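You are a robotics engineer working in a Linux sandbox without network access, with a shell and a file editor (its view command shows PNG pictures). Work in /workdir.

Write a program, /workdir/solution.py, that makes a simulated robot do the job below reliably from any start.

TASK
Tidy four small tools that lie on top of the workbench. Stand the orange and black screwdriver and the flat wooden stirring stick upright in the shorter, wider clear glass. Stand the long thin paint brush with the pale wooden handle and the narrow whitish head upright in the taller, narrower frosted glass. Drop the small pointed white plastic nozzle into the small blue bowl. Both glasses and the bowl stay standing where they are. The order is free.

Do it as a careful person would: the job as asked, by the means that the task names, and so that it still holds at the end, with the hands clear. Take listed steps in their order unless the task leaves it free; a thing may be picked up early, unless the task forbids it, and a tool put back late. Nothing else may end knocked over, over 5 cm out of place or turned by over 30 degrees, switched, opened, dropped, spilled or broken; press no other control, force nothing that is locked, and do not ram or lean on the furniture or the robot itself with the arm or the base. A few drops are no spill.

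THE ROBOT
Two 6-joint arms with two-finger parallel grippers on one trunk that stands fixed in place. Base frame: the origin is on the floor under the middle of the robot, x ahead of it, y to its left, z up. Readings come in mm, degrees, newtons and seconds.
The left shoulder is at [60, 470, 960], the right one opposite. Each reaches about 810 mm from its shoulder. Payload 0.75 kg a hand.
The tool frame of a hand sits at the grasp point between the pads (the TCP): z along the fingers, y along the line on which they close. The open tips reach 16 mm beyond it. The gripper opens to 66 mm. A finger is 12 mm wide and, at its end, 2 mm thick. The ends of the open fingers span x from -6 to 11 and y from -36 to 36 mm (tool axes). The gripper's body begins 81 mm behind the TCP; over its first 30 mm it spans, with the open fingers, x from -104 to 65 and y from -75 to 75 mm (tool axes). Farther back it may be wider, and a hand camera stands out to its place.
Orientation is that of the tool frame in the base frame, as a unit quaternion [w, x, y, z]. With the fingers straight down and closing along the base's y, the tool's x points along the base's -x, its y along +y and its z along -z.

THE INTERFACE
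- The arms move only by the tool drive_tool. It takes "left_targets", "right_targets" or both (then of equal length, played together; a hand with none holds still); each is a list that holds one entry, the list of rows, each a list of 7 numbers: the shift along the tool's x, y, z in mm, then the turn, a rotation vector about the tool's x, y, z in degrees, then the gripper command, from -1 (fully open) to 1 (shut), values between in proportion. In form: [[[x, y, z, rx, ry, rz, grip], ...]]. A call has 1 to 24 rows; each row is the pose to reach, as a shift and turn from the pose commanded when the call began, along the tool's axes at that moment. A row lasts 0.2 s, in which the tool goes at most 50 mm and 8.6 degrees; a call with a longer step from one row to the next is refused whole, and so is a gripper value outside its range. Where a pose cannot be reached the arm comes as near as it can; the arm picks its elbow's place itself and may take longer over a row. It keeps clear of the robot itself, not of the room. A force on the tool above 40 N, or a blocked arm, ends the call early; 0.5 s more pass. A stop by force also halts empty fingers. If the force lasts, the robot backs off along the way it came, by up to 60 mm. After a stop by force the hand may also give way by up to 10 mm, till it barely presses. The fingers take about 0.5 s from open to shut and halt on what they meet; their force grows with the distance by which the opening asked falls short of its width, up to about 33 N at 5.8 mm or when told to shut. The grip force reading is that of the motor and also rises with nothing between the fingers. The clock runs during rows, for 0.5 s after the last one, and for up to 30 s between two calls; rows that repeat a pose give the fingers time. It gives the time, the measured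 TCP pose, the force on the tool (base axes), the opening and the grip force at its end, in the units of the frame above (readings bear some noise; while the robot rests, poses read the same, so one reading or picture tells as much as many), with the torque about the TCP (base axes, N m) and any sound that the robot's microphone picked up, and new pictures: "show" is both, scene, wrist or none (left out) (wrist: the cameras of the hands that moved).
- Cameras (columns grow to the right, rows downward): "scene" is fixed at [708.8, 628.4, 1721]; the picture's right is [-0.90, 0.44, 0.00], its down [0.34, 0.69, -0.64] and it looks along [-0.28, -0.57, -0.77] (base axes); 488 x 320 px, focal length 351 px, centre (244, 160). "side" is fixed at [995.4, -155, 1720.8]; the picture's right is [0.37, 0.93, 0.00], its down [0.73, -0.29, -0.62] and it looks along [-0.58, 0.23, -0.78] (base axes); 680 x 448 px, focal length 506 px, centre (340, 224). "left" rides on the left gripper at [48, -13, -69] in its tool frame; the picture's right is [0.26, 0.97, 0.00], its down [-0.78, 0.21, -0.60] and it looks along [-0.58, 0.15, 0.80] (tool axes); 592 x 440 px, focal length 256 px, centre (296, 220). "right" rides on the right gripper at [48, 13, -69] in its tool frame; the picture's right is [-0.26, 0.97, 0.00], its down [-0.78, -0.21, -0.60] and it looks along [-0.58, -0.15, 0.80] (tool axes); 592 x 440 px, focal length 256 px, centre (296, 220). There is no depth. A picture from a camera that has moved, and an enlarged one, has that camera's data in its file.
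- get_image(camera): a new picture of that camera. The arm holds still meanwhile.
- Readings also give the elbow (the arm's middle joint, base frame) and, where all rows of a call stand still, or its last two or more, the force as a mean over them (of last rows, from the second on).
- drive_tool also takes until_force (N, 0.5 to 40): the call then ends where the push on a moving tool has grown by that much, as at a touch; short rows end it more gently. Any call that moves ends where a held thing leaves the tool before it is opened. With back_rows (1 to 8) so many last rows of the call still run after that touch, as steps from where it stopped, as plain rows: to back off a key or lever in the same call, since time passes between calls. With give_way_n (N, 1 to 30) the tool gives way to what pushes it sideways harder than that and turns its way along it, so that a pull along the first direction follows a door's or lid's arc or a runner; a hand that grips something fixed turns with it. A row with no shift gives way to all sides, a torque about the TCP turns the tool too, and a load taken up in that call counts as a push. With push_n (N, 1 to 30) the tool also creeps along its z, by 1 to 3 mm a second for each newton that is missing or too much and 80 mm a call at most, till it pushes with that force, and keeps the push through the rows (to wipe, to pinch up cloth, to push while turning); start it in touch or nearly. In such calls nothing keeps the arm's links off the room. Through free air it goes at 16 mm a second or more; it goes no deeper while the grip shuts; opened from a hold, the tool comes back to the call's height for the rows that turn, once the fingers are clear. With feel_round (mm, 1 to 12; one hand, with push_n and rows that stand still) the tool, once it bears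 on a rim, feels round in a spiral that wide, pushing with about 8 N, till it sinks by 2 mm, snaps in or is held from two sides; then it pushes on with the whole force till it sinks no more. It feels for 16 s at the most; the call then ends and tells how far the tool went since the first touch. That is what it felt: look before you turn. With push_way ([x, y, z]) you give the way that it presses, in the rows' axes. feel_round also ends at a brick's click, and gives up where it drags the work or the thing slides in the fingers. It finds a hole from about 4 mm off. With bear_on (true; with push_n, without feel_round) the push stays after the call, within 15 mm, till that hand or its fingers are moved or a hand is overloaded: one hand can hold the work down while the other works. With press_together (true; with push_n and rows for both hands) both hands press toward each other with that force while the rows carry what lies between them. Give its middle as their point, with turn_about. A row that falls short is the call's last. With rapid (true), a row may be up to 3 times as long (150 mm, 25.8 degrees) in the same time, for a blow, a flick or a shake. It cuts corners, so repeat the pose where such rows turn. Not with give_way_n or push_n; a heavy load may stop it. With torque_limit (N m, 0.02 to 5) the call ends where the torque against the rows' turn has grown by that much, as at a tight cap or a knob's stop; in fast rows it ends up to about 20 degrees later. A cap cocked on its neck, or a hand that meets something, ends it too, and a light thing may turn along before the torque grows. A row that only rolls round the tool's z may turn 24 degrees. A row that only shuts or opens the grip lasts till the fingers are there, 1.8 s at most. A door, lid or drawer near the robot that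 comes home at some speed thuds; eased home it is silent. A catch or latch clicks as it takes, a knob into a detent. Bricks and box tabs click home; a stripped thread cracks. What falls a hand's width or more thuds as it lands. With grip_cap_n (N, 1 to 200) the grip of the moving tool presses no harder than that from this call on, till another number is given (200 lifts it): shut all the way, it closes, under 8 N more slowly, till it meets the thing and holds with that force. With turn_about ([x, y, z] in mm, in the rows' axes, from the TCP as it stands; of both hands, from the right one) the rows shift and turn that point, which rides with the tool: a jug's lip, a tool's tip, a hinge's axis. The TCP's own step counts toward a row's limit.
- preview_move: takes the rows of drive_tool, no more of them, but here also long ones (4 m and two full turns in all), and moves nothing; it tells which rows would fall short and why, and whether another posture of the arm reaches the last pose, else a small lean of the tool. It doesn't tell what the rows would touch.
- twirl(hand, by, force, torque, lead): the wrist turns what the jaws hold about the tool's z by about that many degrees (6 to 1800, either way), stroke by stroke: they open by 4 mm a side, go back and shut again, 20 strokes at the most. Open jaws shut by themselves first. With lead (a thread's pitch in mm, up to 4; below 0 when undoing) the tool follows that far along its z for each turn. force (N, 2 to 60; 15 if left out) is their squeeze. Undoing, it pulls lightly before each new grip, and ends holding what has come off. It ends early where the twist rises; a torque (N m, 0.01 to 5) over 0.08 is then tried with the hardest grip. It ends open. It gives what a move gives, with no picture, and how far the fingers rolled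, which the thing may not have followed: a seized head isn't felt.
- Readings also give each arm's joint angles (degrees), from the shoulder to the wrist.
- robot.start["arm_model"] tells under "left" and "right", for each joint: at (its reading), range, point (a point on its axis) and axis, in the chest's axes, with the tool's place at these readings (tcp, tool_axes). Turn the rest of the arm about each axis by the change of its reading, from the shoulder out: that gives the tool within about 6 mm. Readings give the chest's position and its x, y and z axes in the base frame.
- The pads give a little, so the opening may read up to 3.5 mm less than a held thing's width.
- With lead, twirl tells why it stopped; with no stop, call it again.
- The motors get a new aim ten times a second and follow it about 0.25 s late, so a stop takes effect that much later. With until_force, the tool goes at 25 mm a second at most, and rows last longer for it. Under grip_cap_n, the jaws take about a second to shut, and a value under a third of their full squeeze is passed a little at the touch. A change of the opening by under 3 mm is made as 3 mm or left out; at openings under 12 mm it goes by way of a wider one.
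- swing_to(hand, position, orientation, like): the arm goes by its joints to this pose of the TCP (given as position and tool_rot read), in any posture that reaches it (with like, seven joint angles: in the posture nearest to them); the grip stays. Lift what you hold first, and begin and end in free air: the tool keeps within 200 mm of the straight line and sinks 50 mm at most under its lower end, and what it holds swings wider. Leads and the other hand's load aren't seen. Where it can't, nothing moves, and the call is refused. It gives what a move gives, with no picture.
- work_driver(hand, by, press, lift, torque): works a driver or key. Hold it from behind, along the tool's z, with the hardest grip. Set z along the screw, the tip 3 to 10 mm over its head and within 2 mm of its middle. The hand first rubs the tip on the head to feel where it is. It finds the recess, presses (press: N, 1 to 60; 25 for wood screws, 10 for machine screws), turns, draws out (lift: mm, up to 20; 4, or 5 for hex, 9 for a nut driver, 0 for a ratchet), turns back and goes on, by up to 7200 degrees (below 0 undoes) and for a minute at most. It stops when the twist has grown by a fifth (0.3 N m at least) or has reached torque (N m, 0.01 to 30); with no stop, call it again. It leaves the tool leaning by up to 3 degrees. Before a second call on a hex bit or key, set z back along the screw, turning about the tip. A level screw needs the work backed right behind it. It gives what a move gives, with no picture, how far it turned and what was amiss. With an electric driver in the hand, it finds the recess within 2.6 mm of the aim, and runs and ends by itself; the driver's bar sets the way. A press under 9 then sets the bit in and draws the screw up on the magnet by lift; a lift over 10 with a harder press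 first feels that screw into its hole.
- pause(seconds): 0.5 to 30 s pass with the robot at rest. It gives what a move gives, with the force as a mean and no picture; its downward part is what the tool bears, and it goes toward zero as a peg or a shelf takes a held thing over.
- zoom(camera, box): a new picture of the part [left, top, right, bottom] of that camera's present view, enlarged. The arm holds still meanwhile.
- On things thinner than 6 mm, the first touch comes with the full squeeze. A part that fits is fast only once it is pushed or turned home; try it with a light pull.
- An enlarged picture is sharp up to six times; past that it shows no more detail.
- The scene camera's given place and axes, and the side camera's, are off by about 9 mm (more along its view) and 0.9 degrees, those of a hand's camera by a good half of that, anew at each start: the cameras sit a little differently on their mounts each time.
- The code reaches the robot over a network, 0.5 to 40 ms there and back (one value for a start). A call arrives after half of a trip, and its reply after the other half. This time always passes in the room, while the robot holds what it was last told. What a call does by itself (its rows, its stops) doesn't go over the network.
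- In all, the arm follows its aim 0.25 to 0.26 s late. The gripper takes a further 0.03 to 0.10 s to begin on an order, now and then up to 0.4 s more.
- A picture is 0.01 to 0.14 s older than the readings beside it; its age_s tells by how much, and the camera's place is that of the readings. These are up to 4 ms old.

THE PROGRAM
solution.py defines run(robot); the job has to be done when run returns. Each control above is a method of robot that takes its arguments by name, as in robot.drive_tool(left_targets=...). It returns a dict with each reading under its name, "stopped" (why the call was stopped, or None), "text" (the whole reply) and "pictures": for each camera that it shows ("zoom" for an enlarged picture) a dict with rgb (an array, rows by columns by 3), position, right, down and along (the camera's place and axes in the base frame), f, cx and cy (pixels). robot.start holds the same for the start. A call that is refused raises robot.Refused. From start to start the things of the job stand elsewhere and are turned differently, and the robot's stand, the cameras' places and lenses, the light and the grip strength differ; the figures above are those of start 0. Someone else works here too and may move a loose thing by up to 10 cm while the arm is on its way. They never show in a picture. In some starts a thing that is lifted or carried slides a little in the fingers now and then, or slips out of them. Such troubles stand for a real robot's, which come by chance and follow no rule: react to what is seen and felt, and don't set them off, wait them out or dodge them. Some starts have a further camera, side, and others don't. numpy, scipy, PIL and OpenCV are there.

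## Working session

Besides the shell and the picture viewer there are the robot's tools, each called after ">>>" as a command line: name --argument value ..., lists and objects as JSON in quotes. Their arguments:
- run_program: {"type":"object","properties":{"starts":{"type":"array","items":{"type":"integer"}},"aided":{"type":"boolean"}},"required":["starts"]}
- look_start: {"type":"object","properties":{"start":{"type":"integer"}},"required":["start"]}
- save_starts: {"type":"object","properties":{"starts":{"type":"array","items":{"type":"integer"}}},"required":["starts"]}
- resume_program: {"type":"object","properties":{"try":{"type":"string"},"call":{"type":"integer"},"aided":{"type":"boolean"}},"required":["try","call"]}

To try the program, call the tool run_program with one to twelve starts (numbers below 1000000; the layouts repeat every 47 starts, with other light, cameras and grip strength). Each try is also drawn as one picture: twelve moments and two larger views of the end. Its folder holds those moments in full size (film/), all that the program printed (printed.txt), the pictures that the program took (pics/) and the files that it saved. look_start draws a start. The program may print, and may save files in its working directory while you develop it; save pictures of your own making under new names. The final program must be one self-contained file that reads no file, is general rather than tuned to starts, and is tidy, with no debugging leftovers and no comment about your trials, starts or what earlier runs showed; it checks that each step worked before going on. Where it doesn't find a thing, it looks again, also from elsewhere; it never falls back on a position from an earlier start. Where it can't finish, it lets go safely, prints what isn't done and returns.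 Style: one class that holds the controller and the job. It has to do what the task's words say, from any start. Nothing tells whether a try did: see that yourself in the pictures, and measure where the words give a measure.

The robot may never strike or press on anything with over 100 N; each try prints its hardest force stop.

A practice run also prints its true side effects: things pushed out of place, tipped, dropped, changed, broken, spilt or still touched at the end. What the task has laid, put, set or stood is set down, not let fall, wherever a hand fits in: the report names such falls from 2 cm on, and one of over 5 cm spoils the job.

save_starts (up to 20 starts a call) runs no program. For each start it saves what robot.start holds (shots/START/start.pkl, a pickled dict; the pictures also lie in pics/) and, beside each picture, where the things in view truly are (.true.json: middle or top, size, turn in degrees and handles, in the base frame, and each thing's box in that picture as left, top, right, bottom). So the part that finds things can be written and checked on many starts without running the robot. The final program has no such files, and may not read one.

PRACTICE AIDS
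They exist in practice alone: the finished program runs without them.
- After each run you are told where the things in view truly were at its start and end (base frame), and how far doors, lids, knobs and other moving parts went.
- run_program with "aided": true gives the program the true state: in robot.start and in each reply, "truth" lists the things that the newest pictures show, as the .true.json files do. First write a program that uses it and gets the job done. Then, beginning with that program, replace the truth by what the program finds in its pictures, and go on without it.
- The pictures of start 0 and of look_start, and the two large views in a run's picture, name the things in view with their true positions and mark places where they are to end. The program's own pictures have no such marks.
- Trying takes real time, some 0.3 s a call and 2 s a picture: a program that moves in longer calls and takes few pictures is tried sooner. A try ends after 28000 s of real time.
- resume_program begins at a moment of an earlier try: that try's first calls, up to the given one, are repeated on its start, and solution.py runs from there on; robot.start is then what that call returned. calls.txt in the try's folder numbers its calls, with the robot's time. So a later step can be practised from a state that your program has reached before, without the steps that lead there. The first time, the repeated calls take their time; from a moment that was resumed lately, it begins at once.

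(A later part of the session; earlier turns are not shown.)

>>> run_program --starts '[1175,1182,1192]' --aided true

```text
start 1175: the program ran to its end; ended at 382 s after 399 calls; force stops 0; side effects: none; picture: runs/023_start1175/film.png
truly, at the start (base frame, mm): sash brush middle [459.0, 310.0, 922.0], turned -178.0 degrees; frosted glass middle [596.0, 179.0, 938.0], turned -77.0 degrees; cross screwdriver middle [423.0, 73.0, 895.0], turned -17.0 degrees; drinking glass middle [626.0, 32.0, 929.0], turned 174.0 degrees; stirring stick middle [533.0, -71.0, 882.0], turned 175.0 degrees; cartridge nozzle middle [464.0, -194.0, 887.0], turned -143.0 degrees; small bowl middle [643.0, -196.0, 902.0], turned 175.0 degrees; cordless driver bit middle [420.0, 362.0, 908.0], turned to -0.5 degrees (shut 0.0, open 360.0); cordless driver trigger middle [497.0, 426.0, 909.0], slid to -0.0 (shut 0.0, open 8.0); battery pack A middle [507.0, 543.0, 911.0], turned -170.0 degrees; cordless driver middle [509.0, 435.0, 909.0], turned -170.0 degrees; cordless driver direction switch middle [546.0, 348.0, 907.0], slid to 0.0 (shut 0.0, open 14.0)
truly, at the end (base frame, mm): sash brush middle [578.0, 187.0, 1028.0], turned 106.0 degrees; frosted glass middle [596.0, 179.0, 938.0], turned -77.0 degrees; cross screwdriver middle [628.0, 35.0, 993.0], turned 168.0 degrees; drinking glass middle [626.0, 32.0, 929.0], turned 174.0 degrees; stirring stick middle [608.0, 0.0, 1030.0], turned -119.0 degrees; cartridge nozzle middle [638.0, -204.0, 891.0], turned -97.0 degrees; small bowl middle [643.0, -196.0, 902.0], turned 175.0 degrees; cordless driver bit middle [420.0, 362.0, 908.0], turned to -0.5 degrees (shut 0.0, open 360.0); cordless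 driver trigger middle [497.0, 426.0, 909.0], slid to -0.0 (shut 0.0, open 8.0); battery pack A middle [507.0, 543.0, 911.0], turned -170.0 degrees; cordless driver middle [509.0, 435.0, 909.0], turned -170.0 degrees; cordless driver direction switch middle [546.0, 348.0, 907.0], slid to 0.0 (shut 0.0, open 14.0)
truly, parts that move: cordless driver bit turns from 0 (shut) to 360 (open) degrees: -0.5 at the start, -0.5 to -0.5 on the way, -0.5 at the end; cordless driver trigger slides from 0 (shut) to 8 (open) mm: -0 at the start, -0 to -0 on the way, -0 at the end; cordless driver direction switch slides from 0 (shut) to 14 (open) mm: 0 at the start, 0 to 0 on the way, 0 at the end; battery pack A latch turns from 0 (shut) to 60 (open) degrees: 0 at the start, 0 to 0 on the way, 0 at the end; heat gun switch slides from 0 (shut) to 14 (open) mm: 0 at the start, 0 to 0 on the way, 0 at the end
the right hand was stopped: stopped in row 4 (right hand): the held thing left the tool; the commanded pose is now the measured one
the nozzle is in the bowl
the screwdriver is in the clear glass
the stick is in the clear glass
the brush is in the frosted glass

start 1182: the program ran to its end; ended at 675 s after 742 calls; force stops 0; side effects: none; picture: runs/023_start1182/film.png
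truly, at the start (base frame, mm): sash brush middle [409.0, 360.0, 922.0], turned -178.0 degrees; frosted glass middle [628.0, 295.0, 938.0], turned -47.0 degrees; cross screwdriver middle [363.0, 178.0, 895.0], turned -49.0 degrees; drinking glass middle [588.0, 158.0, 929.0], turned -77.0 degrees; stirring stick middle [500.0, -32.0, 882.0], turned -175.0 degrees; cartridge nozzle middle [346.0, -144.0, 887.0], turned 0.0 degrees; small bowl middle [505.0, -162.0, 902.0], turned 59.0 degrees; cordless driver bit middle [370.0, 412.0, 908.0], turned to -0.5 degrees (shut 0.0, open 360.0); cordless driver direction switch middle [496.0, 398.0, 907.0], slid to 0.0 (shut 0.0, open 14.0); cordless driver trigger middle [447.0, 476.0, 909.0], slid to -0.0 (shut 0.0, open 8.0); cordless driver middle [459.0, 485.0, 909.0], turned -170.0 degrees
truly, at the end (base frame, mm): sash brush middle [647.0, 295.0, 1027.0], turned 40.0 degrees; frosted glass middle [628.0, 295.0, 938.0], turned -47.0 degrees; cross screwdriver middle [588.0, 157.0, 993.0], turned -164.0 degrees; drinking glass middle [588.0, 158.0, 929.0], turned -77.0 degrees; stirring stick middle [553.0, 169.0, 1030.0], turned 161.0 degrees; cartridge nozzle middle [346.0, -144.0, 887.0], turned 0.0 degrees; small bowl middle [505.0, -162.0, 902.0], turned 59.0 degrees; cordless driver bit middle [370.0, 412.0, 908.0], turned to -0.5 degrees (shut 0.0, open 360.0); cordless driver trigger middle [447.0, 476.0, 909.0], slid to -0.0 (shut 0.0, open 8.0); cordless driver middle [459.0, 485.0, 909.0], turned -170.0 degrees; battery pack A middle [457.0, 593.0, 911.0], turned -170.0 degrees; cordless driver direction switch middle [496.0, 398.0, 907.0], slid to 0.0 (shut 0.0, open 14.0); battery pack A latch middle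 [497.0, 603.0, 911.0], turned to 0.0 degrees (shut 0.0, open 60.0)
truly, parts that move: cordless driver bit turns from 0 (shut) to 360 (open) degrees: -0.5 at the start, -0.5 to -0.5 on the way, -0.5 at the end; cordless driver direction switch slides from 0 (shut) to 14 (open) mm: 0 at the start, 0 to 0 on the way, 0 at the end; cordless driver trigger slides from 0 (shut) to 8 (open) mm: -0 at the start, -0 to -0 on the way, -0 at the end; battery pack A latch turns from 0 (shut) to 60 (open) degrees: 0 at the start, 0 to 0 on the way, 0 at the end; heat gun switch slides from 0 (shut) to 14 (open) mm: 0 at the start, 0 to 0 on the way, 0 at the end
the nozzle has been moved
the nozzle has been moved
the nozzle has been moved
the nozzle has been moved
the nozzle has been moved
the nozzle has been moved
the nozzle has been moved
the nozzle has been moved
the nozzle has been moved
the nozzle has been moved
the nozzle has been moved
the nozzle has been moved
the nozzle has been moved
the nozzle has been moved
the nozzle has been moved
the nozzle has been moved
the nozzle has been moved
not done: the nozzle
the screwdriver is in the clear glass
the stick is in the clear glass
the brush is in the frosted glass

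start 1192: the program ran to its end; ended at 656 s after 450 calls; force stops 0; side effects: cartridge nozzle on the floor; picture: runs/023_start1192/film.png
truly, at the start (base frame, mm): sash brush middle [456.0, 310.0, 922.0], turned 178.0 degrees; frosted glass middle [614.0, 208.0, 938.0], turned 84.0 degrees; cross screwdriver middle [487.0, 71.0, 895.0], turned -79.0 degrees; drinking glass middle [580.0, 4.0, 929.0], turned -86.0 degrees; stirring stick middle [520.0, -60.0, 882.0], turned 0.0 degrees; cartridge nozzle middle [543.0, -238.0, 887.0], turned 118.0 degrees; small bowl middle [685.0, -193.0, 902.0], turned -72.0 degrees; cordless driver bit middle [420.0, 362.0, 908.0], turned to -0.5 degrees (shut 0.0, open 360.0)
truly, at the end (base frame, mm): sash brush middle [600.0, 221.0, 1027.0], turned 103.0 degrees; frosted glass middle [614.0, 208.0, 938.0], turned 84.0 degrees; cross screwdriver middle [580.0, 7.0, 993.0], turned 131.0 degrees; drinking glass middle [580.0, 4.0, 929.0], turned -86.0 degrees; stirring stick middle [546.0, -4.0, 1031.0], turned 14.0 degrees; cartridge nozzle middle [881.0, -308.0, 4.0], turned -5.0 degrees; small bowl middle [685.0, -193.0, 902.0], turned -72.0 degrees; cordless driver bit middle [420.0, 362.0, 908.0], turned to -0.5 degrees (shut 0.0, open 360.0); cordless driver trigger middle [497.0, 426.0, 909.0], slid to -0.0 (shut 0.0, open 8.0); battery pack A middle [507.0, 543.0, 911.0], turned -170.0 degrees; cordless driver middle [510.0, 434.0, 909.0], turned -170.0 degrees; cordless driver direction switch middle [546.0, 348.0, 907.0], slid to 0.0 (shut 0.0, open 14.0)
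truly, parts that move: cordless driver bit turns from 0 (shut) to 360 (open) degrees: -0.5 at the start, -0.5 to -0.5 on the way, -0.5 at the end; cordless driver trigger slides from 0 (shut) to 8 (open) mm: -0 at the start, -0 to -0 on the way, -0 at the end; cordless driver direction switch slides from 0 (shut) to 14 (open) mm: 0 at the start, 0 to 0 on the way, 0 at the end; battery pack A latch turns from 0 (shut) to 60 (open) degrees: 0 at the start, 0 to 0 on the way, 0 at the end; heat gun switch slides from 0 (shut) to 14 (open) mm: 0 at the start, 0 to 0 on the way, 0 at the end
the right hand was stopped: stopped in row 14 (right hand): the held thing left the tool; the commanded pose is now the measured one
looking again for nozzle
looking again for nozzle
looking again for nozzle
looking again for nozzle
looking again for nozzle
looking again for nozzle
looking again for nozzle
looking again for nozzle
looking again for nozzle
looking again for nozzle
looking again for nozzle
looking again for nozzle
looking again for nozzle
looking again for nozzle
looking again for nozzle
looking again for nozzle
looking again for nozzle
looking again for nozzle
looking again for nozzle
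looking again for nozzle
looking again for nozzle
looking again for nozzle
looking again for nozzle
looking again for nozzle
not done: the nozzle
the screwdriver is in the clear glass
the stick is in the clear glass
the brush is in the frosted glass
```

```bash
cd /workdir; ls runs | tail -8; ls runs/023_start1182 | head -80; sed -n 1,60p runs/023_start1182/dev.log | cut -c1-220
```

```text
020_start956
020_start960
020_start966
021_start956
022_start956
023_start1175
023_start1182
023_start1192
calls.txt
dev.log
film
film.png
force.txt
k000_survey.pkl
k005_load.pkl
k006_load.pkl
k007_load.pkl
k008_load.pkl
k009_load.pkl
k010_load.pkl
k011_find.pkl
k015_load.pkl
k016_load.pkl
k017_load.pkl
k018_load.pkl
k019_load.pkl
k020_load.pkl
k022_find.pkl
k025_load.pkl
k026_load.pkl
k027_load.pkl
k028_load.pkl
k029_load.pkl
k030_load.pkl
k031_find.pkl
k034_moved.pkl
k038_moved.pkl
k042_moved.pkl
k046_moved.pkl
k050_moved.pkl
k054_moved.pkl
k058_moved.pkl
k062_moved.pkl
k066_moved.pkl
k070_moved.pkl
k074_moved.pkl
k078_moved.pkl
k082_moved.pkl
k086_moved.pkl
k090_moved.pkl
k094_moved.pkl
k098_moved.pkl
pics
printed.txt
solution.py
v001_moved_brush.jpg
v002_moved_stick.jpg
v003_moved_screw.jpg
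v004_moved_screw.jpg
v005_load.jpg
v006_load.jpg
v007_load.jpg
v008_load.jpg
v009_load.jpg
v010_load.jpg
v011_find_screw.jpg
v012_moved_stick.jpg
v013_moved_nozzl.jpg
v014_moved_stick.jpg
v015_load.jpg
v016_load.jpg
v017_load.jpg
v018_load.jpg
v019_load.jpg
v020_load.jpg
v021_find_screw.jpg
v022_find_stick.jpg
v023_moved_brush.jpg
v024_moved_brush.jpg
v025_load.jpg
v026_load.jpg
v027_load.jpg
v028_load.jpg
v029_load.jpg
v030_load.jpg
v031_find_brush.jpg
v032_find_screw.jpg
v033_find_stick.jpg
[1 t1 c0]   travel right [ 250. -470. 1200.] q [ -0.  -25.2  86.7   0.  118.4  -0. ] free 65
[2 t4 c0]   travel left [ 250.  470. 1200.] q [  0.  -25.2  86.7   0.  118.4   0. ] free 65
[16 t6 c1]   travel left [ 249.4  406.9 1088.1] q [ 18.4 -35.6 116.6  -0.   90.4   0. ] free 65
[18 t7 c1]   travel left [ 340.8  335.2 1088.1] q [ 25.6 -14.5 100.6  -0.   85.3   0. ] free 65
[20 t9 c1]   travel left [ 338.5  221.8 1088.1] q [41.7 -2.9 88.5 -0.  85.8  0. ] free 65
[22 t11 c1]   travel left [ 250.  470. 1200.] q [  0.  -25.2  86.7   0.  118.4   0. ] free 65
[23 t13 c1]   travel right [ 275.4 -331.4 1088.1] q [ 32.7 -24.8 109.5   0.   86.9  -0. ] free 65
[25 t15 c1]   travel right [ 381.9 -240.9 1088.1] q [35.4  1.4 83.5 -0.  86.6  0. ] free 65
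[27 t17 c1]   travel right [ 360.6 -123.6 1088.1] q [49.  14.6 65.7  0.  91.1 -0. ] free 65
[29 t20 c1]   travel right [ 250. -470. 1200.] q [ -0.  -25.2  86.7   0.  118.4  -0. ] free 65
[29 t20 c6] survey 8 880.1761962493875 ['scene', 'side'] [array([-11.4,  -2.4,   8.7]), array([-5.2, -2.6,  7. ])]
[29 t20 c9] find bowl True   q0.85/s5.0 q0.83/s4.9 q0.81/s4.9 q0.82/s4.9 err [ 2.  1. -0.] tilt 0 true [505.0, -162.0, 902.0] tilt 0 z [880.0, 924.0]
[29 t20 c12] find frosted glass True   q0.58/s3.9 q0.30/s4.6 q0.21/s2.9 q0.18/s3.3 q0.33/s3.9 err [ 2. -3. -0.] tilt 0 true [628.0, 295.0, 938.0] tilt 0 z [880.0, 995.0]
[29 t20 c16] find clear glass True   q0.65/s4.4 q0.33/s3.9 q0.25/s3.0 q0.23/s2.7 q0.28/s4.6 err [ 2. -2.  0.] tilt 0 true [588.0, 158.0, 929.0] tilt 0 z [880.0, 978.0]
[29 t20 c20] find brush True   q0.74/s4.3 q0.74/s4.3 q0.74/s4.3 q0.74/s4.3 err [ 3. -1.  1.] tilt 75 true [409.0, 360.0, 922.0] tilt 75 z [871.0, 973.0]
[29 t20 c22] find screwdriver True   q0.77/s4.1 q0.43/s3.4 q0.44/s3.4 q0.77/s4.1 err [ 2. -2. -3.] tilt 93 true [363.0, 178.0, 895.0] tilt 0 z [880.0, 911.0]
[29 t20 c24] find stick True   q0.73/s4.2 q0.73/s4.2 q0.35/s5.4 q0.42/s4.6 err [ 2. -1.  1.] tilt 90 true [500.0, -32.0, 882.0] tilt 0 z [880.0, 885.0]
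[29 t20 c25] find nozzle True   q0.88/s5.6 q0.51/s5.9 q0.49/s6.0 q0.40/s9.9 err [ 3. -1. -1.] tilt 90 true [346.0, -144.0, 887.0] tilt 1 z [879.0, 895.0]
[29 t20 c26] plan nozzle ('right', np.float64(13.8), 'at', array([14.9,  4. , 40.9]), 'z', [-0.84, -0.22, -0.5], 'x', [0.5, 0.1, -0.9], False, array([0., 0., 0.]))
[29 t20 c28] plan screwdriver ('left', np.float64(1.8), 'at', array([  7.7,   0. , 122.3]), 'z', [-0.98, -0.0, -0.17], 'x', [0.2, 0.0, -1.0], False, array([0., 0., 0.]))
[29 t20 c28] PICK screwdriver
[30 t50 c28]   travel left [389.2 140.5 987.9] q [ 44.7  31.   59.6   0.8 100.8  -5.4] free 65
[32 t51 c28]   settle left 1 [ 0.7 -0.5  3.8] [0.9 0.3 0.6] 0.2 F [-15.6  15.6  -7. ] trim [ 0.   0.4  0.  -0.1  0.2  0.1]
[33 t51 c28]   align left True err [-1.6  2.  -1.2] [ 1.1  4.1 -0.7]
[37 t51 c28]   has_moved brush False 1 q0.57/s2.0 [ 0. -0. -0.] 3
[37 t51 c29]   has_moved stick False 2 q0.78/s2.3 [-1.  -0.4 -0.2] 3
[37 t51 c29]   has_moved clear glass False  q0.71/s2.0 [-0.1 -0.2 -0. ] 3
[37 t51 c29]   has_moved screwdriver False 3 q0.71/s2.1 [-0.  -0.1  0.2] 3
[38 t54 c29]   settle left 0 [-0.1 -1.2  0.1] [-0.1 -1.2  0.1] 0.1 F [ 16.4 -15.3   1.8] trim [ 0.   0.4  0.  -0.1  0.2  0.1]
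[39 t54 c29]   align left True err [-1.7  2.  -1. ] [ 1.1  4.6 -1.5]
[41 t54 c29]   has_moved screwdriver False 4 q0.70/s1.9 [-0.2  0.3 -0.4] 3
[42 t56 c29]   grip left 28 -> 28.2 0.1 tcp [384.5 154.1 932.5]
[43 t57 c29]   settle left 0 [ 0.3 -1.   0. ] [ 0.3 -1.   0. ] 0.4 F [ 2.9 -2.1  4.8] trim [ 0.   0.4  0.  -0.1  0.2  0.1]
[44 t59 c29]   grip left 0 -> 5.1 33.4 tcp [378.7 160.1 897.3]
[46 t61 c30]   align left True err [-1.7  2.1 -1.2] [1.3 4.2 0.1]
[48 t61 c30]   load True 5 eci q 0.57 d [ 2.  0. -0.] [ 1. -1. -0.] foot [-278.   82.  106.] err [ 3. -1. -6.] w4.8
[48 t61 c30] PUT
[49 t65 c30]   travel right [ 401.2  -71.2 1128.4] q [ 49.3  19.   54.5   0.3  81.8 -15.2] free 65
[52 t65 c30]   align right True err [-1.1 -1.5  1.8] [ 3.7 -0.9 -2.4]
[53 t65 c30]   has_moved clear glass False  q0.70/s2.3 [ 0.9 -1.3  0.3] 3
[55 t72 c31]   travel left [ 601.2  149.  1140.5] q [ 45.2  27.9  66.3 -80.4  53.2  85.5] free 38
[56 t73 c31]   settle left 0 [-0.7 -0.5  0.7] [-0.7 -0.5  0.7] 0.7 F [-12.6  13.7  -4.6] trim [0. 0. 0. 0. 0. 0.]
[56 t73 c31]   align left False err [-1.6  2.1 -1.9] [1.3 5.6 0.1]
[59 t73 c31]   align right True err [-1.2 -1.6  1.7] [ 2.9  0.2 -1.3]
[61 t73 c31]   has_moved clear glass False  q0.72/s2.3 [-0.9  1.3 -0. ] 3
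[61 t73 c31]   load True 6 cii q 0.72 d [-13.   6.  -2.] [-1.  4. -0.] foot [ 23.  -5. 135.] err [ 6. -1. -1.] w5.1
[63 t76 c31]   settle left 1 [-0.   0.2 -4.4] [ 0.3  0.4 -1.4] 0.4 F [ 10.1 -11.   -1.8] trim [ 0.  -0.1  0.  -0.3 -0.1  0.2]
[63 t76 c31]   align left False err [-1.7  2.1 -1.1] [ 1.1 -1.5  0.3]
[66 t76 c32]   align right True err [-1.2 -1.6  1.7] [ 2.8  0.1 -1.4]
[68 t76 c32]   has_moved clear glass False  q0.72/s2.3 [-0.1  0.1  0. ] 3
[68 t76 c32]   load True 7 cii q 0.70 d [ 1.  0. -1.] [ 0. -0.  0.] foot [ 10.   0. 135.] err [ 5. -1. -1.] w5.1
[70 t78 c32]   settle left 1 [0.7 0.9 3.1] [-0.5  0.1 -0.8] 0.2 F [-6.9  8.6 -0.7] trim [ 0.1  0.2  0.  -0.8  0.2  0.4]
[70 t78 c32]   align left False err [-1.7  2.1 -1.3] [ 1.1 -1.3  0.2]
[73 t78 c32]   align right True err [-1.2 -1.6  1.7] [ 2.9  0.2 -1.5]
[74 t78 c32]   has_moved clear glass False  q0.73/s2.3 [-0.  0.  0.] 3
[74 t78 c32]   load True 8 cii q 0.67 d [-1. -0.  2.] [-0.  0. -0.] foot [ 10.   1. 112.] err [6. 0. 2.] w5.1
[75 t80 c32]   settle left 0 [-0.6 -1.1  0.6] [-0.6 -1.1  0.6] 0.3 F [ 2.2 -1.5  3.7] trim [ 0.1  0.2  0.  -0.8  0.2  0.4]
[75 t80 c32]   align left False err [-1.7  2.1 -1. ] [ 1.1 -1.7  0.3]
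[78 t80 c33]   align right True err [-1.2 -1.6  1.7] [ 2.4  0.1 -1.4]
[79 t80 c33]   has_moved clear glass False  q0.73/s2.3 [ 0.1 -0.  -0. ] 3
```

```bash
cd /workdir/dev; wc -l src/*.py; cat src/50_control.py
```

```text
  175 src/10_geometry.py
  239 src/20_cameras.py
  379 src/30_things.py
  189 src/40_planning.py
  710 src/50_control.py
 1692 total


# ---------------------------------------------------------------- the controller and the job

PARKED = {"left": (250.0, 470.0, 1200.0), "right": (250.0, -470.0, 1200.0)}
SURVEY = {"left": [(480, 330), (560, 230), (520, 60)], "right": [(480, -200), (580, -100), (520, 60)]}
EXPECTED = {"screwdriver": 0.33, "brush": 0.33, "stick": 0.33, "nozzle": 0.45, "clear glass": 0.3, "frosted glass": 0.3,
            "bowl": 0.45}  # the least quality of a fit that counts where the thing is expected
CERTAIN = {"screwdriver": 0.24, "brush": 0.27, "stick": 0.31, "nozzle": 0.54, "clear glass": 0.17,
           "frosted glass": 0.17, "bowl": 0.25}  # the least certainty of one elsewhere on the bench
GOOD = {"screwdriver": 0.45, "brush": 0.5, "stick": 0.58, "nozzle": 0.66}  # a quality that calls for no more search
INSIDE = {"screwdriver": 0.3, "brush": 0.29, "stick": 0.44, "nozzle": 0.49}  # the least one in the glass or bowl
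HELD = 0.39  # the least quality of a fit in a hand
# Shares of the way down still to go at which a held thing is measured, each with its tolerance.
GLASS_STATIONS, BOWL_STATIONS = ((1, 6), (0.79, 2.5), (0.5, 4), (0.12, 3)), ((1, 6), (0.3, 6))
ROUNDS = 20  # of taking stock and putting one tool away
STOCK = ("bowl", "frosted glass", "clear glass", "brush", "screwdriver", "stick", "nozzle")  # in the order sought
RIVALS = {"clear glass": "frosted glass", "frosted glass": "clear glass"}


class Setback(Exception):
    """A step did not work; the job takes stock and goes on from what it finds."""


class Tidier:
    """Moves the arms, keeps track of the things on the bench and does the job."""

    def __init__(self, robot):
        self.robot, self.state = robot, dict(robot.start)
        self.random = np.random.default_rng(0)
        self.cameras = {name: view_of(name, picture) for name, picture in robot.start["pictures"].items()}
        self.fixed = [name for name in self.cameras if name not in HANDS]
        self.arms = {}
        for hand in HANDS:
            arm = arm_from_model(self.state["arm_model"][hand], np.array(self.state["chest position"]))
            arm.command, arm.aim = self.tool(hand), self.joints(hand)
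            arm.way, arm.trim, arm.opening = np.zeros(6), np.zeros(6), FULL_OPENING
            arm.load = arm.way_out = None
            arm.mount = arm.given_mount = np.linalg.inv(arm.command) @ self.cameras[hand].given
            arm.error = arm.camera_error = np.eye(4)  # the true tool pose in the frame of the one that is read
            self.arms[hand] = arm
        self.height, self.area, self.map = BENCH_HEIGHT, WORK_AREA, None
        self.things, self.clutter = {}, np.zeros((0, 3))  # where each thing was last seen; points of all else
        self.found, self.done = set(), set()  # what the last look showed at all, and showed put away
        self.handled, self.delivered = set(), set()  # what has been gripped, and let go in its glass or bowl
        self.attempts = dict.fromkeys(HOMES, 0)

    # ------------------------------------------------------------ moving

    def tool(self, hand):
        """The tool pose as the motors read it."""
        w, x, y, z = self.state[hand + "_tool_rot"]
        return pose(Rotation.from_quat([x, y, z, w]).as_matrix(), self.state[hand + "_position"])

    def joints(self, hand):
        return np.array(self.state[hand + "_joint angles"])[JOINTS]

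    def width(self, hand):
        return self.state[hand + "_gripper_width"]

    def drive(self, hand, poses, **options):
        """Commands these tool poses, one a row."""
        arm, rows = self.arms[hand], []
        for target in poses:
            last = rows[-1] if rows else arm.command
            count = int(np.max(np.array(gap(last, target)) / [48, 8.2])) + 1
            rows.extend(between(last, target, np.arange(1, count + 1) / count))
        grip = 1 - 2 * arm.opening / FULL_OPENING
        for part in np.array_split(np.array(rows), -(-len(rows) // 24)):
            steps = np.linalg.inv(arm.command) @ part
            table = np.column_stack([steps[:, :3, 3], turn_of(steps[:, :3, :3]), np.full(len(part), grip)])
            self.state.update(self.robot.drive_tool(**{hand + "_targets": [table.tolist()]}, **options))
            if self.state["stopped"]:
                arm.command, arm.aim, arm.trim = self.tool(hand), self.joints(hand), np.zeros(6)
                raise Setback(f"the {hand} hand was stopped: {self.state['stopped']}")
            arm.command = part[-1]

    def grip(self, hand, opening, **options):
        arm = self.arms[hand]
        arm.opening = min(opening, FULL_OPENING)
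        self.drive(hand, [arm.command] * 3, **options)

    def follow(self, hand, waypoints, speed):
        """Moves through joint waypoints, leading each joint by its friction."""
        arm, commands = self.arms[hand], []
        for q in eased(np.array([arm.aim, *waypoints]), arm, speed):
            arm.way = np.where(np.abs(q - arm.aim) > 0.08, np.sign(q - arm.aim), arm.way)
            arm.aim = q
            commands.append(q + arm.trim + friction_lead(arm, q, arm.way))
        self.drive(hand, forward(arm, np.array(commands))[0])
        if np.abs(self.joints(hand) - arm.aim).max() > 15:
            arm.aim = self.joints(hand)
            raise Setback(f"the {hand} arm did not follow its way")

    def settle(self, hand, tolerance=2.0, rounds=4):
        """Trims the command until the readings show the pose aimed at."""
        arm = self.arms[hand]
        for _ in range(rounds):
            distance, angle = gap(self.tool(hand), forward(arm, arm.aim)[0])
            if distance < tolerance and angle < tolerance / 2:
                return
            miss = np.clip(arm.aim - self.joints(hand), -2, 2)
            miss[np.abs(miss) < 0.12] = 0
            arm.trim = np.clip(arm.trim + np.where(miss * arm.way < 0, 0.5, 0.9) * miss, -3, 3)
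            arm.way = np.where(miss != 0, np.sign(miss), arm.way)
            self.drive(hand, [forward(arm, arm.aim + arm.trim + friction_lead(arm, arm.aim, arm.way))[0]])

    def glide(self, hand, tool, speed=15):
        """Moves straight to a tool pose, as it would read."""
        arm = self.arms[hand]
        waypoints = inverse(arm, between(forward(arm, arm.aim)[0], tool, np.linspace(0, 1, 7)))
        if joint_room(arm, waypoints).min() < -5 or np.abs(np.diff(waypoints, axis=0)).max() > 40:
            raise Setback(f"the {hand} hand cannot go straight on")
        self.follow(hand, waypoints[1:], speed)

    def travel(self, hand, tool):
        """Moves around all obstacles to a tool pose, as it would read."""
        arm = self.arms[hand]
        goal, room = inverse(arm, tool), self.room(hand)
        if joint_room(arm, goal) < -5:
            raise Setback(f"the {hand} hand cannot reach its goal")
        if np.abs(goal - arm.aim).max() < 0.5:
            return
        for _ in range(3):
            waypoints, free = route(room, arm, goal, self.width(hand), arm.load, self.random)
            if free > 4:
                arm.trim = np.zeros(6)
                return self.follow(hand, waypoints, 30 if arm.load else 42)
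        raise Setback(f"the {hand} hand finds no free way")

    def park(self):
        for hand in sorted(HANDS, key=lambda hand: -self.tool(hand)[0, 3]):
            self.travel(hand, pose(axes(-UP, -heading(0.0)), PARKED[hand]))
            if self.arms[hand].opening < FULL_OPENING:
                self.grip(hand, FULL_OPENING)

    def room(self, hand, without=(), other_at=None):
        """What a hand has to keep clear of."""
        other = self.arms[other_hand(hand)]
        held = [arm.load.name for arm in self.arms.values() if arm.load]
        points = [self.skin_of(name) for name in self.things if name not in [*without, *held]]
        q = other.aim[None] if other_at is None else np.vstack([other.aim, other_at])
        return Record(things=cKDTree(np.concatenate([self.clutter, *points])), height=self.height,
                      arm=cKDTree(arm_balls(other, q, FULL_OPENING, other.load)[0].reshape(-1, 3)))

    def skin_of(self, name):
        return placed(self.things[name], skin(SHAPES[name]))

    # ------------------------------------------------------------ looking

    def enlarged(self, whole, points, pixel_size=1.0):
        """A view of these points at about pixel_size mm a pixel, stitched from enlarged pictures."""
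        pixels, depth = project(whole, points)
        size = np.array(whole.rgb.shape[1::-1])
        low, high = np.maximum(pixels.min(0) - 8, 0), np.minimum(pixels.max(0) + 8, size)
        if depth.min() < 20 or np.any(high - low < 4):
            return []
        times = int(np.clip(round(depth.mean() / whole.f / pixel_size), 1, 6))
        tile = size / times
        count = np.ceil((high - low) / tile - 0.08).clip(1, times).astype(int)
        span = count * np.floor(tile)
        first = np.round(np.clip((low + high - span) / 2, 0, size - span))
        tiles = []
        for index in np.ndindex(*count):
            corner = np.minimum(first + index * np.floor(tile), np.floor(size - tile))
            reply = self.robot.zoom(camera=whole.name, box=[*corner.tolist(), *(corner + tile).tolist()])
            tiles.append(view_of(whole.name, reply["pictures"]["zoom"], whole.frame))
        return [stitch(tiles)]

    def fixed_views(self, points, pixel_size=1.0):
        return [view for name in self.fixed for view in self.enlarged(self.cameras[name], points, pixel_size)]

    def hand_view(self, hand):
        """A new picture from a hand's camera, posed by what is known of that arm's error."""
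        arm = self.arms[hand]
        view = view_of(hand, self.robot.get_image(camera=hand)["pictures"][hand])
        view.tool = view.given @ np.linalg.inv(arm.given_mount)
        view.frame = view.tool @ arm.camera_error @ arm.mount
        return view

    def learn_error(self, view):
        arm = self.arms[view.name]
        arm.error = arm.camera_error = np.linalg.inv(view.tool) @ view.frame @ np.linalg.inv(arm.mount)

    def aligned_views(self, hand):
        """A hand's new view, if the bench's grain tells where it was taken from."""
        if (self.tool(hand) @ self.arms[hand].mount)[2, 2] > -0.2:
            return []
        view = self.hand_view(hand)
        if align(view, self.map, self.height) < 14:
            return []
        self.learn_error(view)
        return [view]

    def watch(self, hand, points, other_at=None, least_distance=280):
        """Takes a hand to where its camera sees these points, out of the other arm's and the cameras' way."""
        arm, middle, count = self.arms[hand], points.mean(0), 5000
        outward = np.degrees(np.arctan2(*(middle - arm.shoulder)[1::-1]))
        way, slant = outward + self.random.normal(0, 30, count), np.radians(self.random.uniform(25, 74, (count, 1)))
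        along = heading(way) * np.sin(slant) - UP * np.cos(slant)
        distance = self.random.uniform(least_distance, 700, count)
        right = heading(way + 90 + self.random.normal(0, 15, count))
        eyes = middle - distance[:, None] * along
        tools = pose(axes(along, right), eyes) @ np.linalg.inv(arm.error @ arm.mount)
        cost = awkwardness(self.room(hand, other_at=other_at), arm, tools, FULL_OPENING, wanted=35)
        cost += (np.maximum(slant[:, 0] - 1, 0) / 0.25) ** 2
        cost += ((distance - 340) / 250) ** 2 + (np.maximum(self.height + 200 - tools[:, 2, 3], 0) / 40) ** 2
        tools, eyes, cost = (a[np.argsort(cost)[:150]] for a in (tools, eyes, cost))
        if not np.isfinite(cost[0]):
            raise Setback(f"the {hand} hand finds no place to look from")
        other = self.arms[other_hand(hand)]
        own = arm_balls(arm, np.nan_to_num(inverse(arm, tools)), FULL_OPENING)
        cost += 3 * hidden_share(eyes, points, own[0][:, :12], own[1][:12])
        cost += 4 * hidden_share(eyes, points, *arm_balls(other, other.aim if other_at is None else other_at[0], 30))
        for name in self.fixed:
            eye = self.cameras[name].frame[:3, 3]
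            cost += 2 * hidden_share(eye, points, *own)
            cost += (unit((eyes - middle) * [1, 1, 0]) @ unit((eye - middle) * [1, 1, 0])) ** 2 / len(self.fixed)
        self.travel(hand, tools[np.argmin(cost)])

    def look_down(self, hand, spot):
        """Points a hand's camera at a spot of the bench from high above."""
        arm, target = self.arms[hand], np.array([*spot, self.height])
        outward = unit((target - arm.shoulder) * [1, 1, 0])
        rotation = axes(0.15 * outward - UP, -outward)
        self.travel(hand, pose(rotation, target - 320 * rotation @ unit([-0.65, 0, 0.75])))

    def area_points(self):
        return np.array([(x, y, self.height + z) for x in (220, 800) for y in (-320, 520) for z in (0, 100)])

    def survey(self):
        """Looks the bench over with all cameras, and brings their views into one frame."""
        self.park()
        fixed = sorted(self.fixed_views(self.area_points()), key=lambda view: -view.f)
        taken = []
        for hand in HANDS:
            for spot in SURVEY[hand]:
                self.look_down(hand, spot)
                taken.append(self.hand_view(hand))
            self.park()
            arm = self.arms[hand]
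            mount = measured_mount([view for view in taken if view.name == hand], arm.given_mount)
            arm.mount = arm.mount if mount is None else mount
        views = fixed[:1]
        for view in 2 * (fixed[1:] + taken):
            if not any(view is known for known in views):
                if align(view, merge([top_view(known, self.height) for known in views]), self.height):
                    views.append(view)
        for view in taken:
            view.given = view.tool @ self.arms[view.name].mount
        for _ in range(2):
            self.height = adjust(views, self.height)
        self.map = merge([top_view(view, self.height) for view in views])
        for view in views:
            if view.name in HANDS:
                self.learn_error(view)
            else:
                self.cameras[view.name].frame = view.frame
        self.fixed = [view.name for view in views if view.name not in HANDS]
        self.area = bench_area(views, self.height)
        return views

    def is_other_thing(self, name, fit, views):
        """Whether a fit lies on a thing already found, or is better explained by the other glass."""
        if name in RIVALS and refine(views, SHAPES[RIVALS[name]], fit.frame, STANDING).score > fit.score:
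            return True
        middle = middle_of(name, fit.frame)
        if name == "nozzle" and np.any(norm(self.clutter[:, :2] - middle[:2]) < 10):
            return True
        return any(norm(self.skin_of(other) - middle).min() < 10 for other in self.found & set(HOMES))

    def fit_in_place(self, name, views):
        shape = SHAPES[name]
< truncated lines 280-424 >
... tools = self.tool_for(hand, rests[0], load)
        left = np.argsort(rests[1] + strain(arm, inverse(arm, tools)))[:600]
        frames, tools = rests[0][left], tools[left]
        above = self.tool_for(hand, raised(name, frames), load)
        cost = rests[1][left] + awkwardness(rooms[0], arm, tools, opening)
        for room, poses, carried in ((rooms[0], above, load), (rooms[0], (tools + above) / 2, None),
                                     (rooms[1], (tools + above) / 2, load), (rooms[0], leaving(name, tools), None)):
            left = np.isfinite(cost)
            cost[left] += 0.5 * awkwardness(room, arm, poses[left], opening, carried, wanted=12)
        left = np.argsort(cost)[:40]
        frames, cost, q = frames[left], cost[left], np.nan_to_num(inverse(arm, above[left]))
        lower_end = self.things[HOMES[name]][:3, 3] + np.outer([0.5, 1, 1.4], UP * SHAPES[HOMES[name]].length)
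        for camera in self.fixed:
            cost += 0.7 * hidden_share(self.cameras[camera].frame[:3, 3], lower_end, *arm_balls(arm, q, opening))
        return cost.min(), frames[np.argmin(cost)]

    def rooms(self, hand, name):
        """What a hand must keep clear of, and what the thing in it must."""
        return self.room(hand, [name]), self.room(hand, [name, HOMES[name], *self.inside(HOMES[name])])

    def plan(self, name):
        """The hand and grip with which a tool is best picked up and put away, or None."""
        shape, rests, best = SHAPES[name], self.rests_of(name), Record(cost=np.inf)
        frames = [self.things[name]] + shape.flat * [self.things[name] @ pose(np.diag([1, -1, -1]), UP * shape.length)]
        for kind, hand, frame in product(GRIPS[name], HANDS, frames):
            arm, rooms, opening = self.arms[hand], self.rooms(hand, name), kind[0]
            choices, costs = grips(name, frame, self.height, *kind)
            tools = frame @ choices @ np.linalg.inv(arm.error)
            for distance, width in ((0, opening), (35, FULL_OPENING), (HOVER, FULL_OPENING)):
                costs += awkwardness(rooms[0], arm, backed(tools, distance), width) * (1 if distance == 0 else 0.4)
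            for i in np.argsort(costs)[:25]:
                if costs[i] >= best.cost:
                    break
                load = Record(name=name, frame=np.linalg.inv(choices[i]), opening=opening)
                cost, slide = lifting(rooms[0], arm, tools[i], load)
                cost += costs[i] + min(self.placing(hand, load, rooms, rests)[0], DETOUR)
                if cost < best.cost:
                    best = Record(cost=cost, name=name, hand=hand, frame=frame, grip=choices[i], opening=opening,
                                  slide=slide)
        return best if np.isfinite(best.cost) else None

    def is_pinned(self, name):
        """Whether another tool lies across this one."""
        own = self.skin_of(name)
        for other in self.found & set(HOMES) - self.done - {name}:
            points = self.skin_of(other)
            distance, index = cKDTree(own[:, :2]).query(points[:, :2])
            if np.any(distance < 5) and np.mean(points[distance < 5, 2] - own[index[distance < 5], 2]) > 0:
                return True
        return False

    def next_plan(self):
        """A plan for the first tool, in the order of HOMES, that lies free and can be put away with ease."""
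        plans = []
        for name in HOMES:
            if name not in self.done and {name, HOMES[name]} <= self.found:
                plan = self.plan(name)
                if plan:
                    plan.cost += 7 * self.attempts[name] + 60 * self.is_pinned(name)
                    plan.cost += 45 * (name == "stick" and "screwdriver" not in self.done)
                    if plan.cost < 12:
                        return plan
                    plans.append(plan)
        return min(plans, key=lambda plan: plan.cost, default=None)

    # ------------------------------------------------------------ the job

    def holds(self, hand):
        load = self.arms[hand].load
        return load is not None and self.width(hand) > 0.5 * load.width

    def pick(self, plan):
        """Steers a hand onto a tool by its camera, pinches the tool and lifts it."""
        name, hand, arm = plan.name, plan.hand, self.arms[plan.hand]
        self.things[name] = plan.frame
        self.attempts[name] += 1

        def goal(distance):
            return backed(self.things[name] @ plan.grip, distance) @ np.linalg.inv(arm.error)

        self.travel(hand, goal(HOVER))
        arm.way_out = goal(HOVER)
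        spot = goal(0)[:3, 3]
        near = [other for other in self.found - self.done if norm(self.skin_of(other) - spot).min() < 200]
        for distance, watched in ((HOVER, near), (35, [name])):
            self.glide(hand, goal(distance))
            for _ in range(3):
                self.settle(hand)
                views = self.aligned_views(hand)
                views += self.fixed_views(np.concatenate([self.skin_of(other) for other in watched]), 1.2)
                for other in watched:
                    if self.has_moved(other, views):
                        raise Setback(f"the {other} has been moved")
                if distance == HOVER or max(np.array(gap(self.tool(hand), goal(distance))) / [4, 1.5]) < 1:
                    break
                self.glide(hand, goal(distance))
        self.grip(hand, plan.opening)
        press = PRESS.get(name, 0)
        self.glide(hand, goal(-press), 10)
        self.settle(hand, tolerance=max(2, press + 1.5), rounds=2)
        if gap(self.tool(hand), goal(0))[0] > 9:
            raise Setback(f"the {hand} hand does not get down to the {name}")
        self.grip(hand, 0, grip_cap_n=SQUEEZE.get(name, 200))
        shape = SHAPES[name]
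        width = 2 * np.interp(plan.grip[2, 3], shape.heights, shape.radii)
        if not max(width - 8, 1.5) < self.width(hand) < width + 6:
            raise Setback(f"the {hand} hand missed the {name}")
        self.handled.add(name)
        self.delivered.discard(name)
        in_hand = squared(np.linalg.inv(plan.grip))
        arm.load = Record(name=name, frame=in_hand, opening=plan.opening, width=self.width(hand))
        arm.way_out = shifted(goal(HOVER), plan.slide)
        if plan.slide.any():
            self.glide(hand, shifted(goal(SLIDE_HEIGHT), plan.slide), 10)
        self.glide(hand, arm.way_out)
        arm.way_out = None
        self.check_hold(hand)
        self.refit_load(hand, self.aligned_views(hand) + self.fixed_views(self.load_points(hand)))

    def load_points(self, hand):
        return placed(self.held(hand), skin(SHAPES[self.arms[hand].load.name]))

    def check_hold(self, hand):
        if not self.holds(hand):
            raise Setback(f"the {self.arms[hand].load.name} has slipped out of the {hand} hand")

    def find_home(self, hand):
        """Looks from several places for the glass or bowl of what a hand holds."""
        home, watcher = HOMES[self.arms[hand].load.name], other_hand(hand)
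        print(f"the {home} is not where it was")
        self.back_out(hand)
        views = self.fixed_views(self.area_points())
        for spot in middle_of(home, self.things[home]) + 100 * heading(np.array([0.0, 120, 240])):
            with suppress(Setback):
                self.watch(watcher, ring(spot, 60), least_distance=380)
                views += self.aligned_views(watcher)
        if not self.find(home, views):
            raise Setback(f"the {home} is not to be seen")
        for other in self.inside(home):
            self.find(other, views)

    def observe(self, hand, with_load):
        """Measures the home of what a hand holds, and that thing; False if one of them is not as expected."""
        self.check_hold(hand)
        home = HOMES[self.arms[hand].load.name]
        own = self.aligned_views(hand) if with_load else []
        points = np.concatenate([self.skin_of(home)] + with_load * [self.load_points(hand)])
        views = self.fixed_views(points)
        views += [view for whole in self.aligned_views(other_hand(hand)) for view in self.enlarged(whole, points, 0.8)]
        if self.has_moved(home, views):
            self.find_home(hand)
            return False
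        return not with_load or self.refit_load(hand, own + views)

    def lower(self, hand, rest):
        """Lowers a held thing to its rest, steering by the cameras; False if that has to be planned anew."""
        arm, name = self.arms[hand], self.arms[hand].load.name
        rest = np.linalg.inv(self.things[HOMES[name]]) @ rest

        def goal(share):
            return self.tool_for(hand, raised(name, self.things[HOMES[name]] @ rest, share))

        for share, tolerance in BOWL_STATIONS if name == "nozzle" else GLASS_STATIONS:
            for _ in range(4):
                if joint_room(arm, inverse(arm, np.array([goal(share), goal(0)]))).min() < 0:
                    return False
                self.glide(hand, goal(share))
                self.settle(hand, rounds=3)
                arm.way_out = goal(1)
                if share < 1 and (self.tool(hand) - goal(share))[2, 3] > (5 if share > 0.3 else 9):
                    print(f"the {name} meets something on its way down")
                    return False
                if not self.observe(hand, True):
                    return False
                miss = norm((self.held(hand) - raised(name, self.things[HOMES[name]] @ rest, share))[:2, 3])
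                if share < 1 and miss > 3.5 * tolerance:
                    print(f"the {name} is off its way down")
                    return False
                if miss < tolerance:
                    break
        self.glide(hand, goal(0), 8)
        self.settle(hand, rounds=2)
        self.check_hold(hand)
        return True

    def bring_over(self, hand, rest):
        """Carries a held tool over its rest, with the other hand watching; False if its home has been moved."""
        arm, name = self.arms[hand], self.arms[hand].load.name
        above, tool = self.tool_for(hand, np.array([raised(name, rest), rest]))
        postures = inverse(arm, np.array([above, tool, leaving(name, tool)]))
        sights = self.things[HOMES[name]][:3, 3] + np.outer([0.2, 0.7, 1.2, 1.7], UP * SHAPES[HOMES[name]].length)
        with suppress(Setback):
            self.watch(other_hand(hand), sights, postures)
        if not self.observe(hand, False):
            return False
        self.travel(hand, above)
        return True

    def put(self, hand):
        """Sets a held tool into its glass or bowl and lets go."""
        arm, name = self.arms[hand], self.arms[hand].load.name
        for _ in range(6):
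            self.back_out(hand)
            cost, rest = self.placing(hand, arm.load, self.rooms(hand, name), self.rests_of(name))
            if cost > 2 * DETOUR:
                break
            try:
                if self.bring_over(hand, rest) and self.lower(hand, rest):
                    self.delivered.add(name)
                    return self.let_go(hand, leaving(name, forward(arm, arm.aim)[0]))
            except Setback as setback:
                if not self.holds(hand):
                    raise
                print(setback)
        raise Setback(f"the {hand} hand finds no way to put the {name} away")

    def let_go(self, hand, way_out):
        arm = self.arms[hand]
        if self.holds(hand):
            self.things[arm.load.name] = self.held(hand)
        opening, arm.load, arm.way_out = arm.load.opening, None, way_out
        self.grip(hand, opening, grip_cap_n=200)
        self.back_out(hand)

    def back_out(self, hand):
        """Returns a hand from among the things to free air."""
        arm = self.arms[hand]
        way_out, arm.way_out, arm.trim = arm.way_out, None, np.clip(arm.trim, -1, 1)
        for _ in range(0 if way_out is None else 3):
            with suppress(Setback):
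                return self.glide(hand, way_out)

    def lay_down(self, hand):
        """Lays a held tool on a free part of the bench, as flat as the grip allows."""
        arm, room, count = self.arms[hand], self.room(hand), 8000
        name, opening = arm.load.name, arm.load.opening
        spots = self.random.uniform(self.area[:, 0] + 80, [620, 300], (count, 2))
        tools = pose(axes(self.random.normal(0, 0.4, (count, 3)) - UP, self.random.normal(size=(count, 3))),
                     np.column_stack([spots, np.zeros(count)]))
        points = np.vstack([placed(arm.load.frame, skin(SHAPES[name])[::5]), fingertips(opening)])
        tools[:, 2, 3] = self.height + 2 - placed(tools, points)[..., 2].min(1)
        middles, tools = middle_of(name, tools @ arm.load.frame), tools @ np.linalg.inv(arm.error)
        cost = ((middles[:, 2] - self.height) / 10) ** 2 + np.where(within(self.area, middles, 90), 0, np.inf)
        for home in self.found & set(FLOORS):
            cost += (np.maximum(190 - norm((middles - self.things[home][:3, 3])[:, :2]), 0) / 40) ** 2
        cost += awkwardness(room, arm, tools, opening) + awkwardness(room, arm, backed(tools, HOVER), opening, arm.load)
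        cost += awkwardness(room, arm, shifted(tools, 25 * UP), opening, arm.load, wanted=25)
        if not np.isfinite(cost.min()):
            raise Setback(f"the {hand} hand finds no place for the {name}")
        tool = tools[np.argmin(cost)]
        self.travel(hand, backed(tool, HOVER))
        self.glide(hand, tool, 10)
        self.let_go(hand, backed(tool, HOVER))

    def free_hands(self):
        """Leaves both hands empty and in free air, whatever a setback has interrupted."""
        for hand, arm in self.arms.items():
            if self.holds(hand):
                self.back_out(hand)
                self.lay_down(hand)
            elif arm.load:
                self.let_go(hand, backed(self.tool(hand), 60))
            elif arm.way_out is not None:
                self.grip(hand, max(arm.opening, self.width(hand) + 15, 40), grip_cap_n=200)
                self.back_out(hand)

    def run(self):
        """Puts one tool away after another until a new look shows them all in place, or nothing more can be done."""
        troubles, idle = (Setback, self.robot.Refused, ValueError), 0
        for _ in range(ROUNDS):
            try:
                self.free_hands()
                self.take_stock()
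                plan = self.next_plan()
                idle = 0 if plan else idle + 1
                if len(self.done) == len(HOMES) or idle > 2:
                    break
                if plan:
                    self.pick(plan)
                    self.put(plan.hand)
            except troubles as trouble:
                print(trouble)
        for _ in range(8):
            with suppress(*troubles):
                self.free_hands()
                self.park()
                break
        for name in HOMES:
            print(f"the {name} is in the {HOMES[name]}" if name in self.done else f"not done: the {name}")


def run(robot):
    Tidier(robot).run()
```

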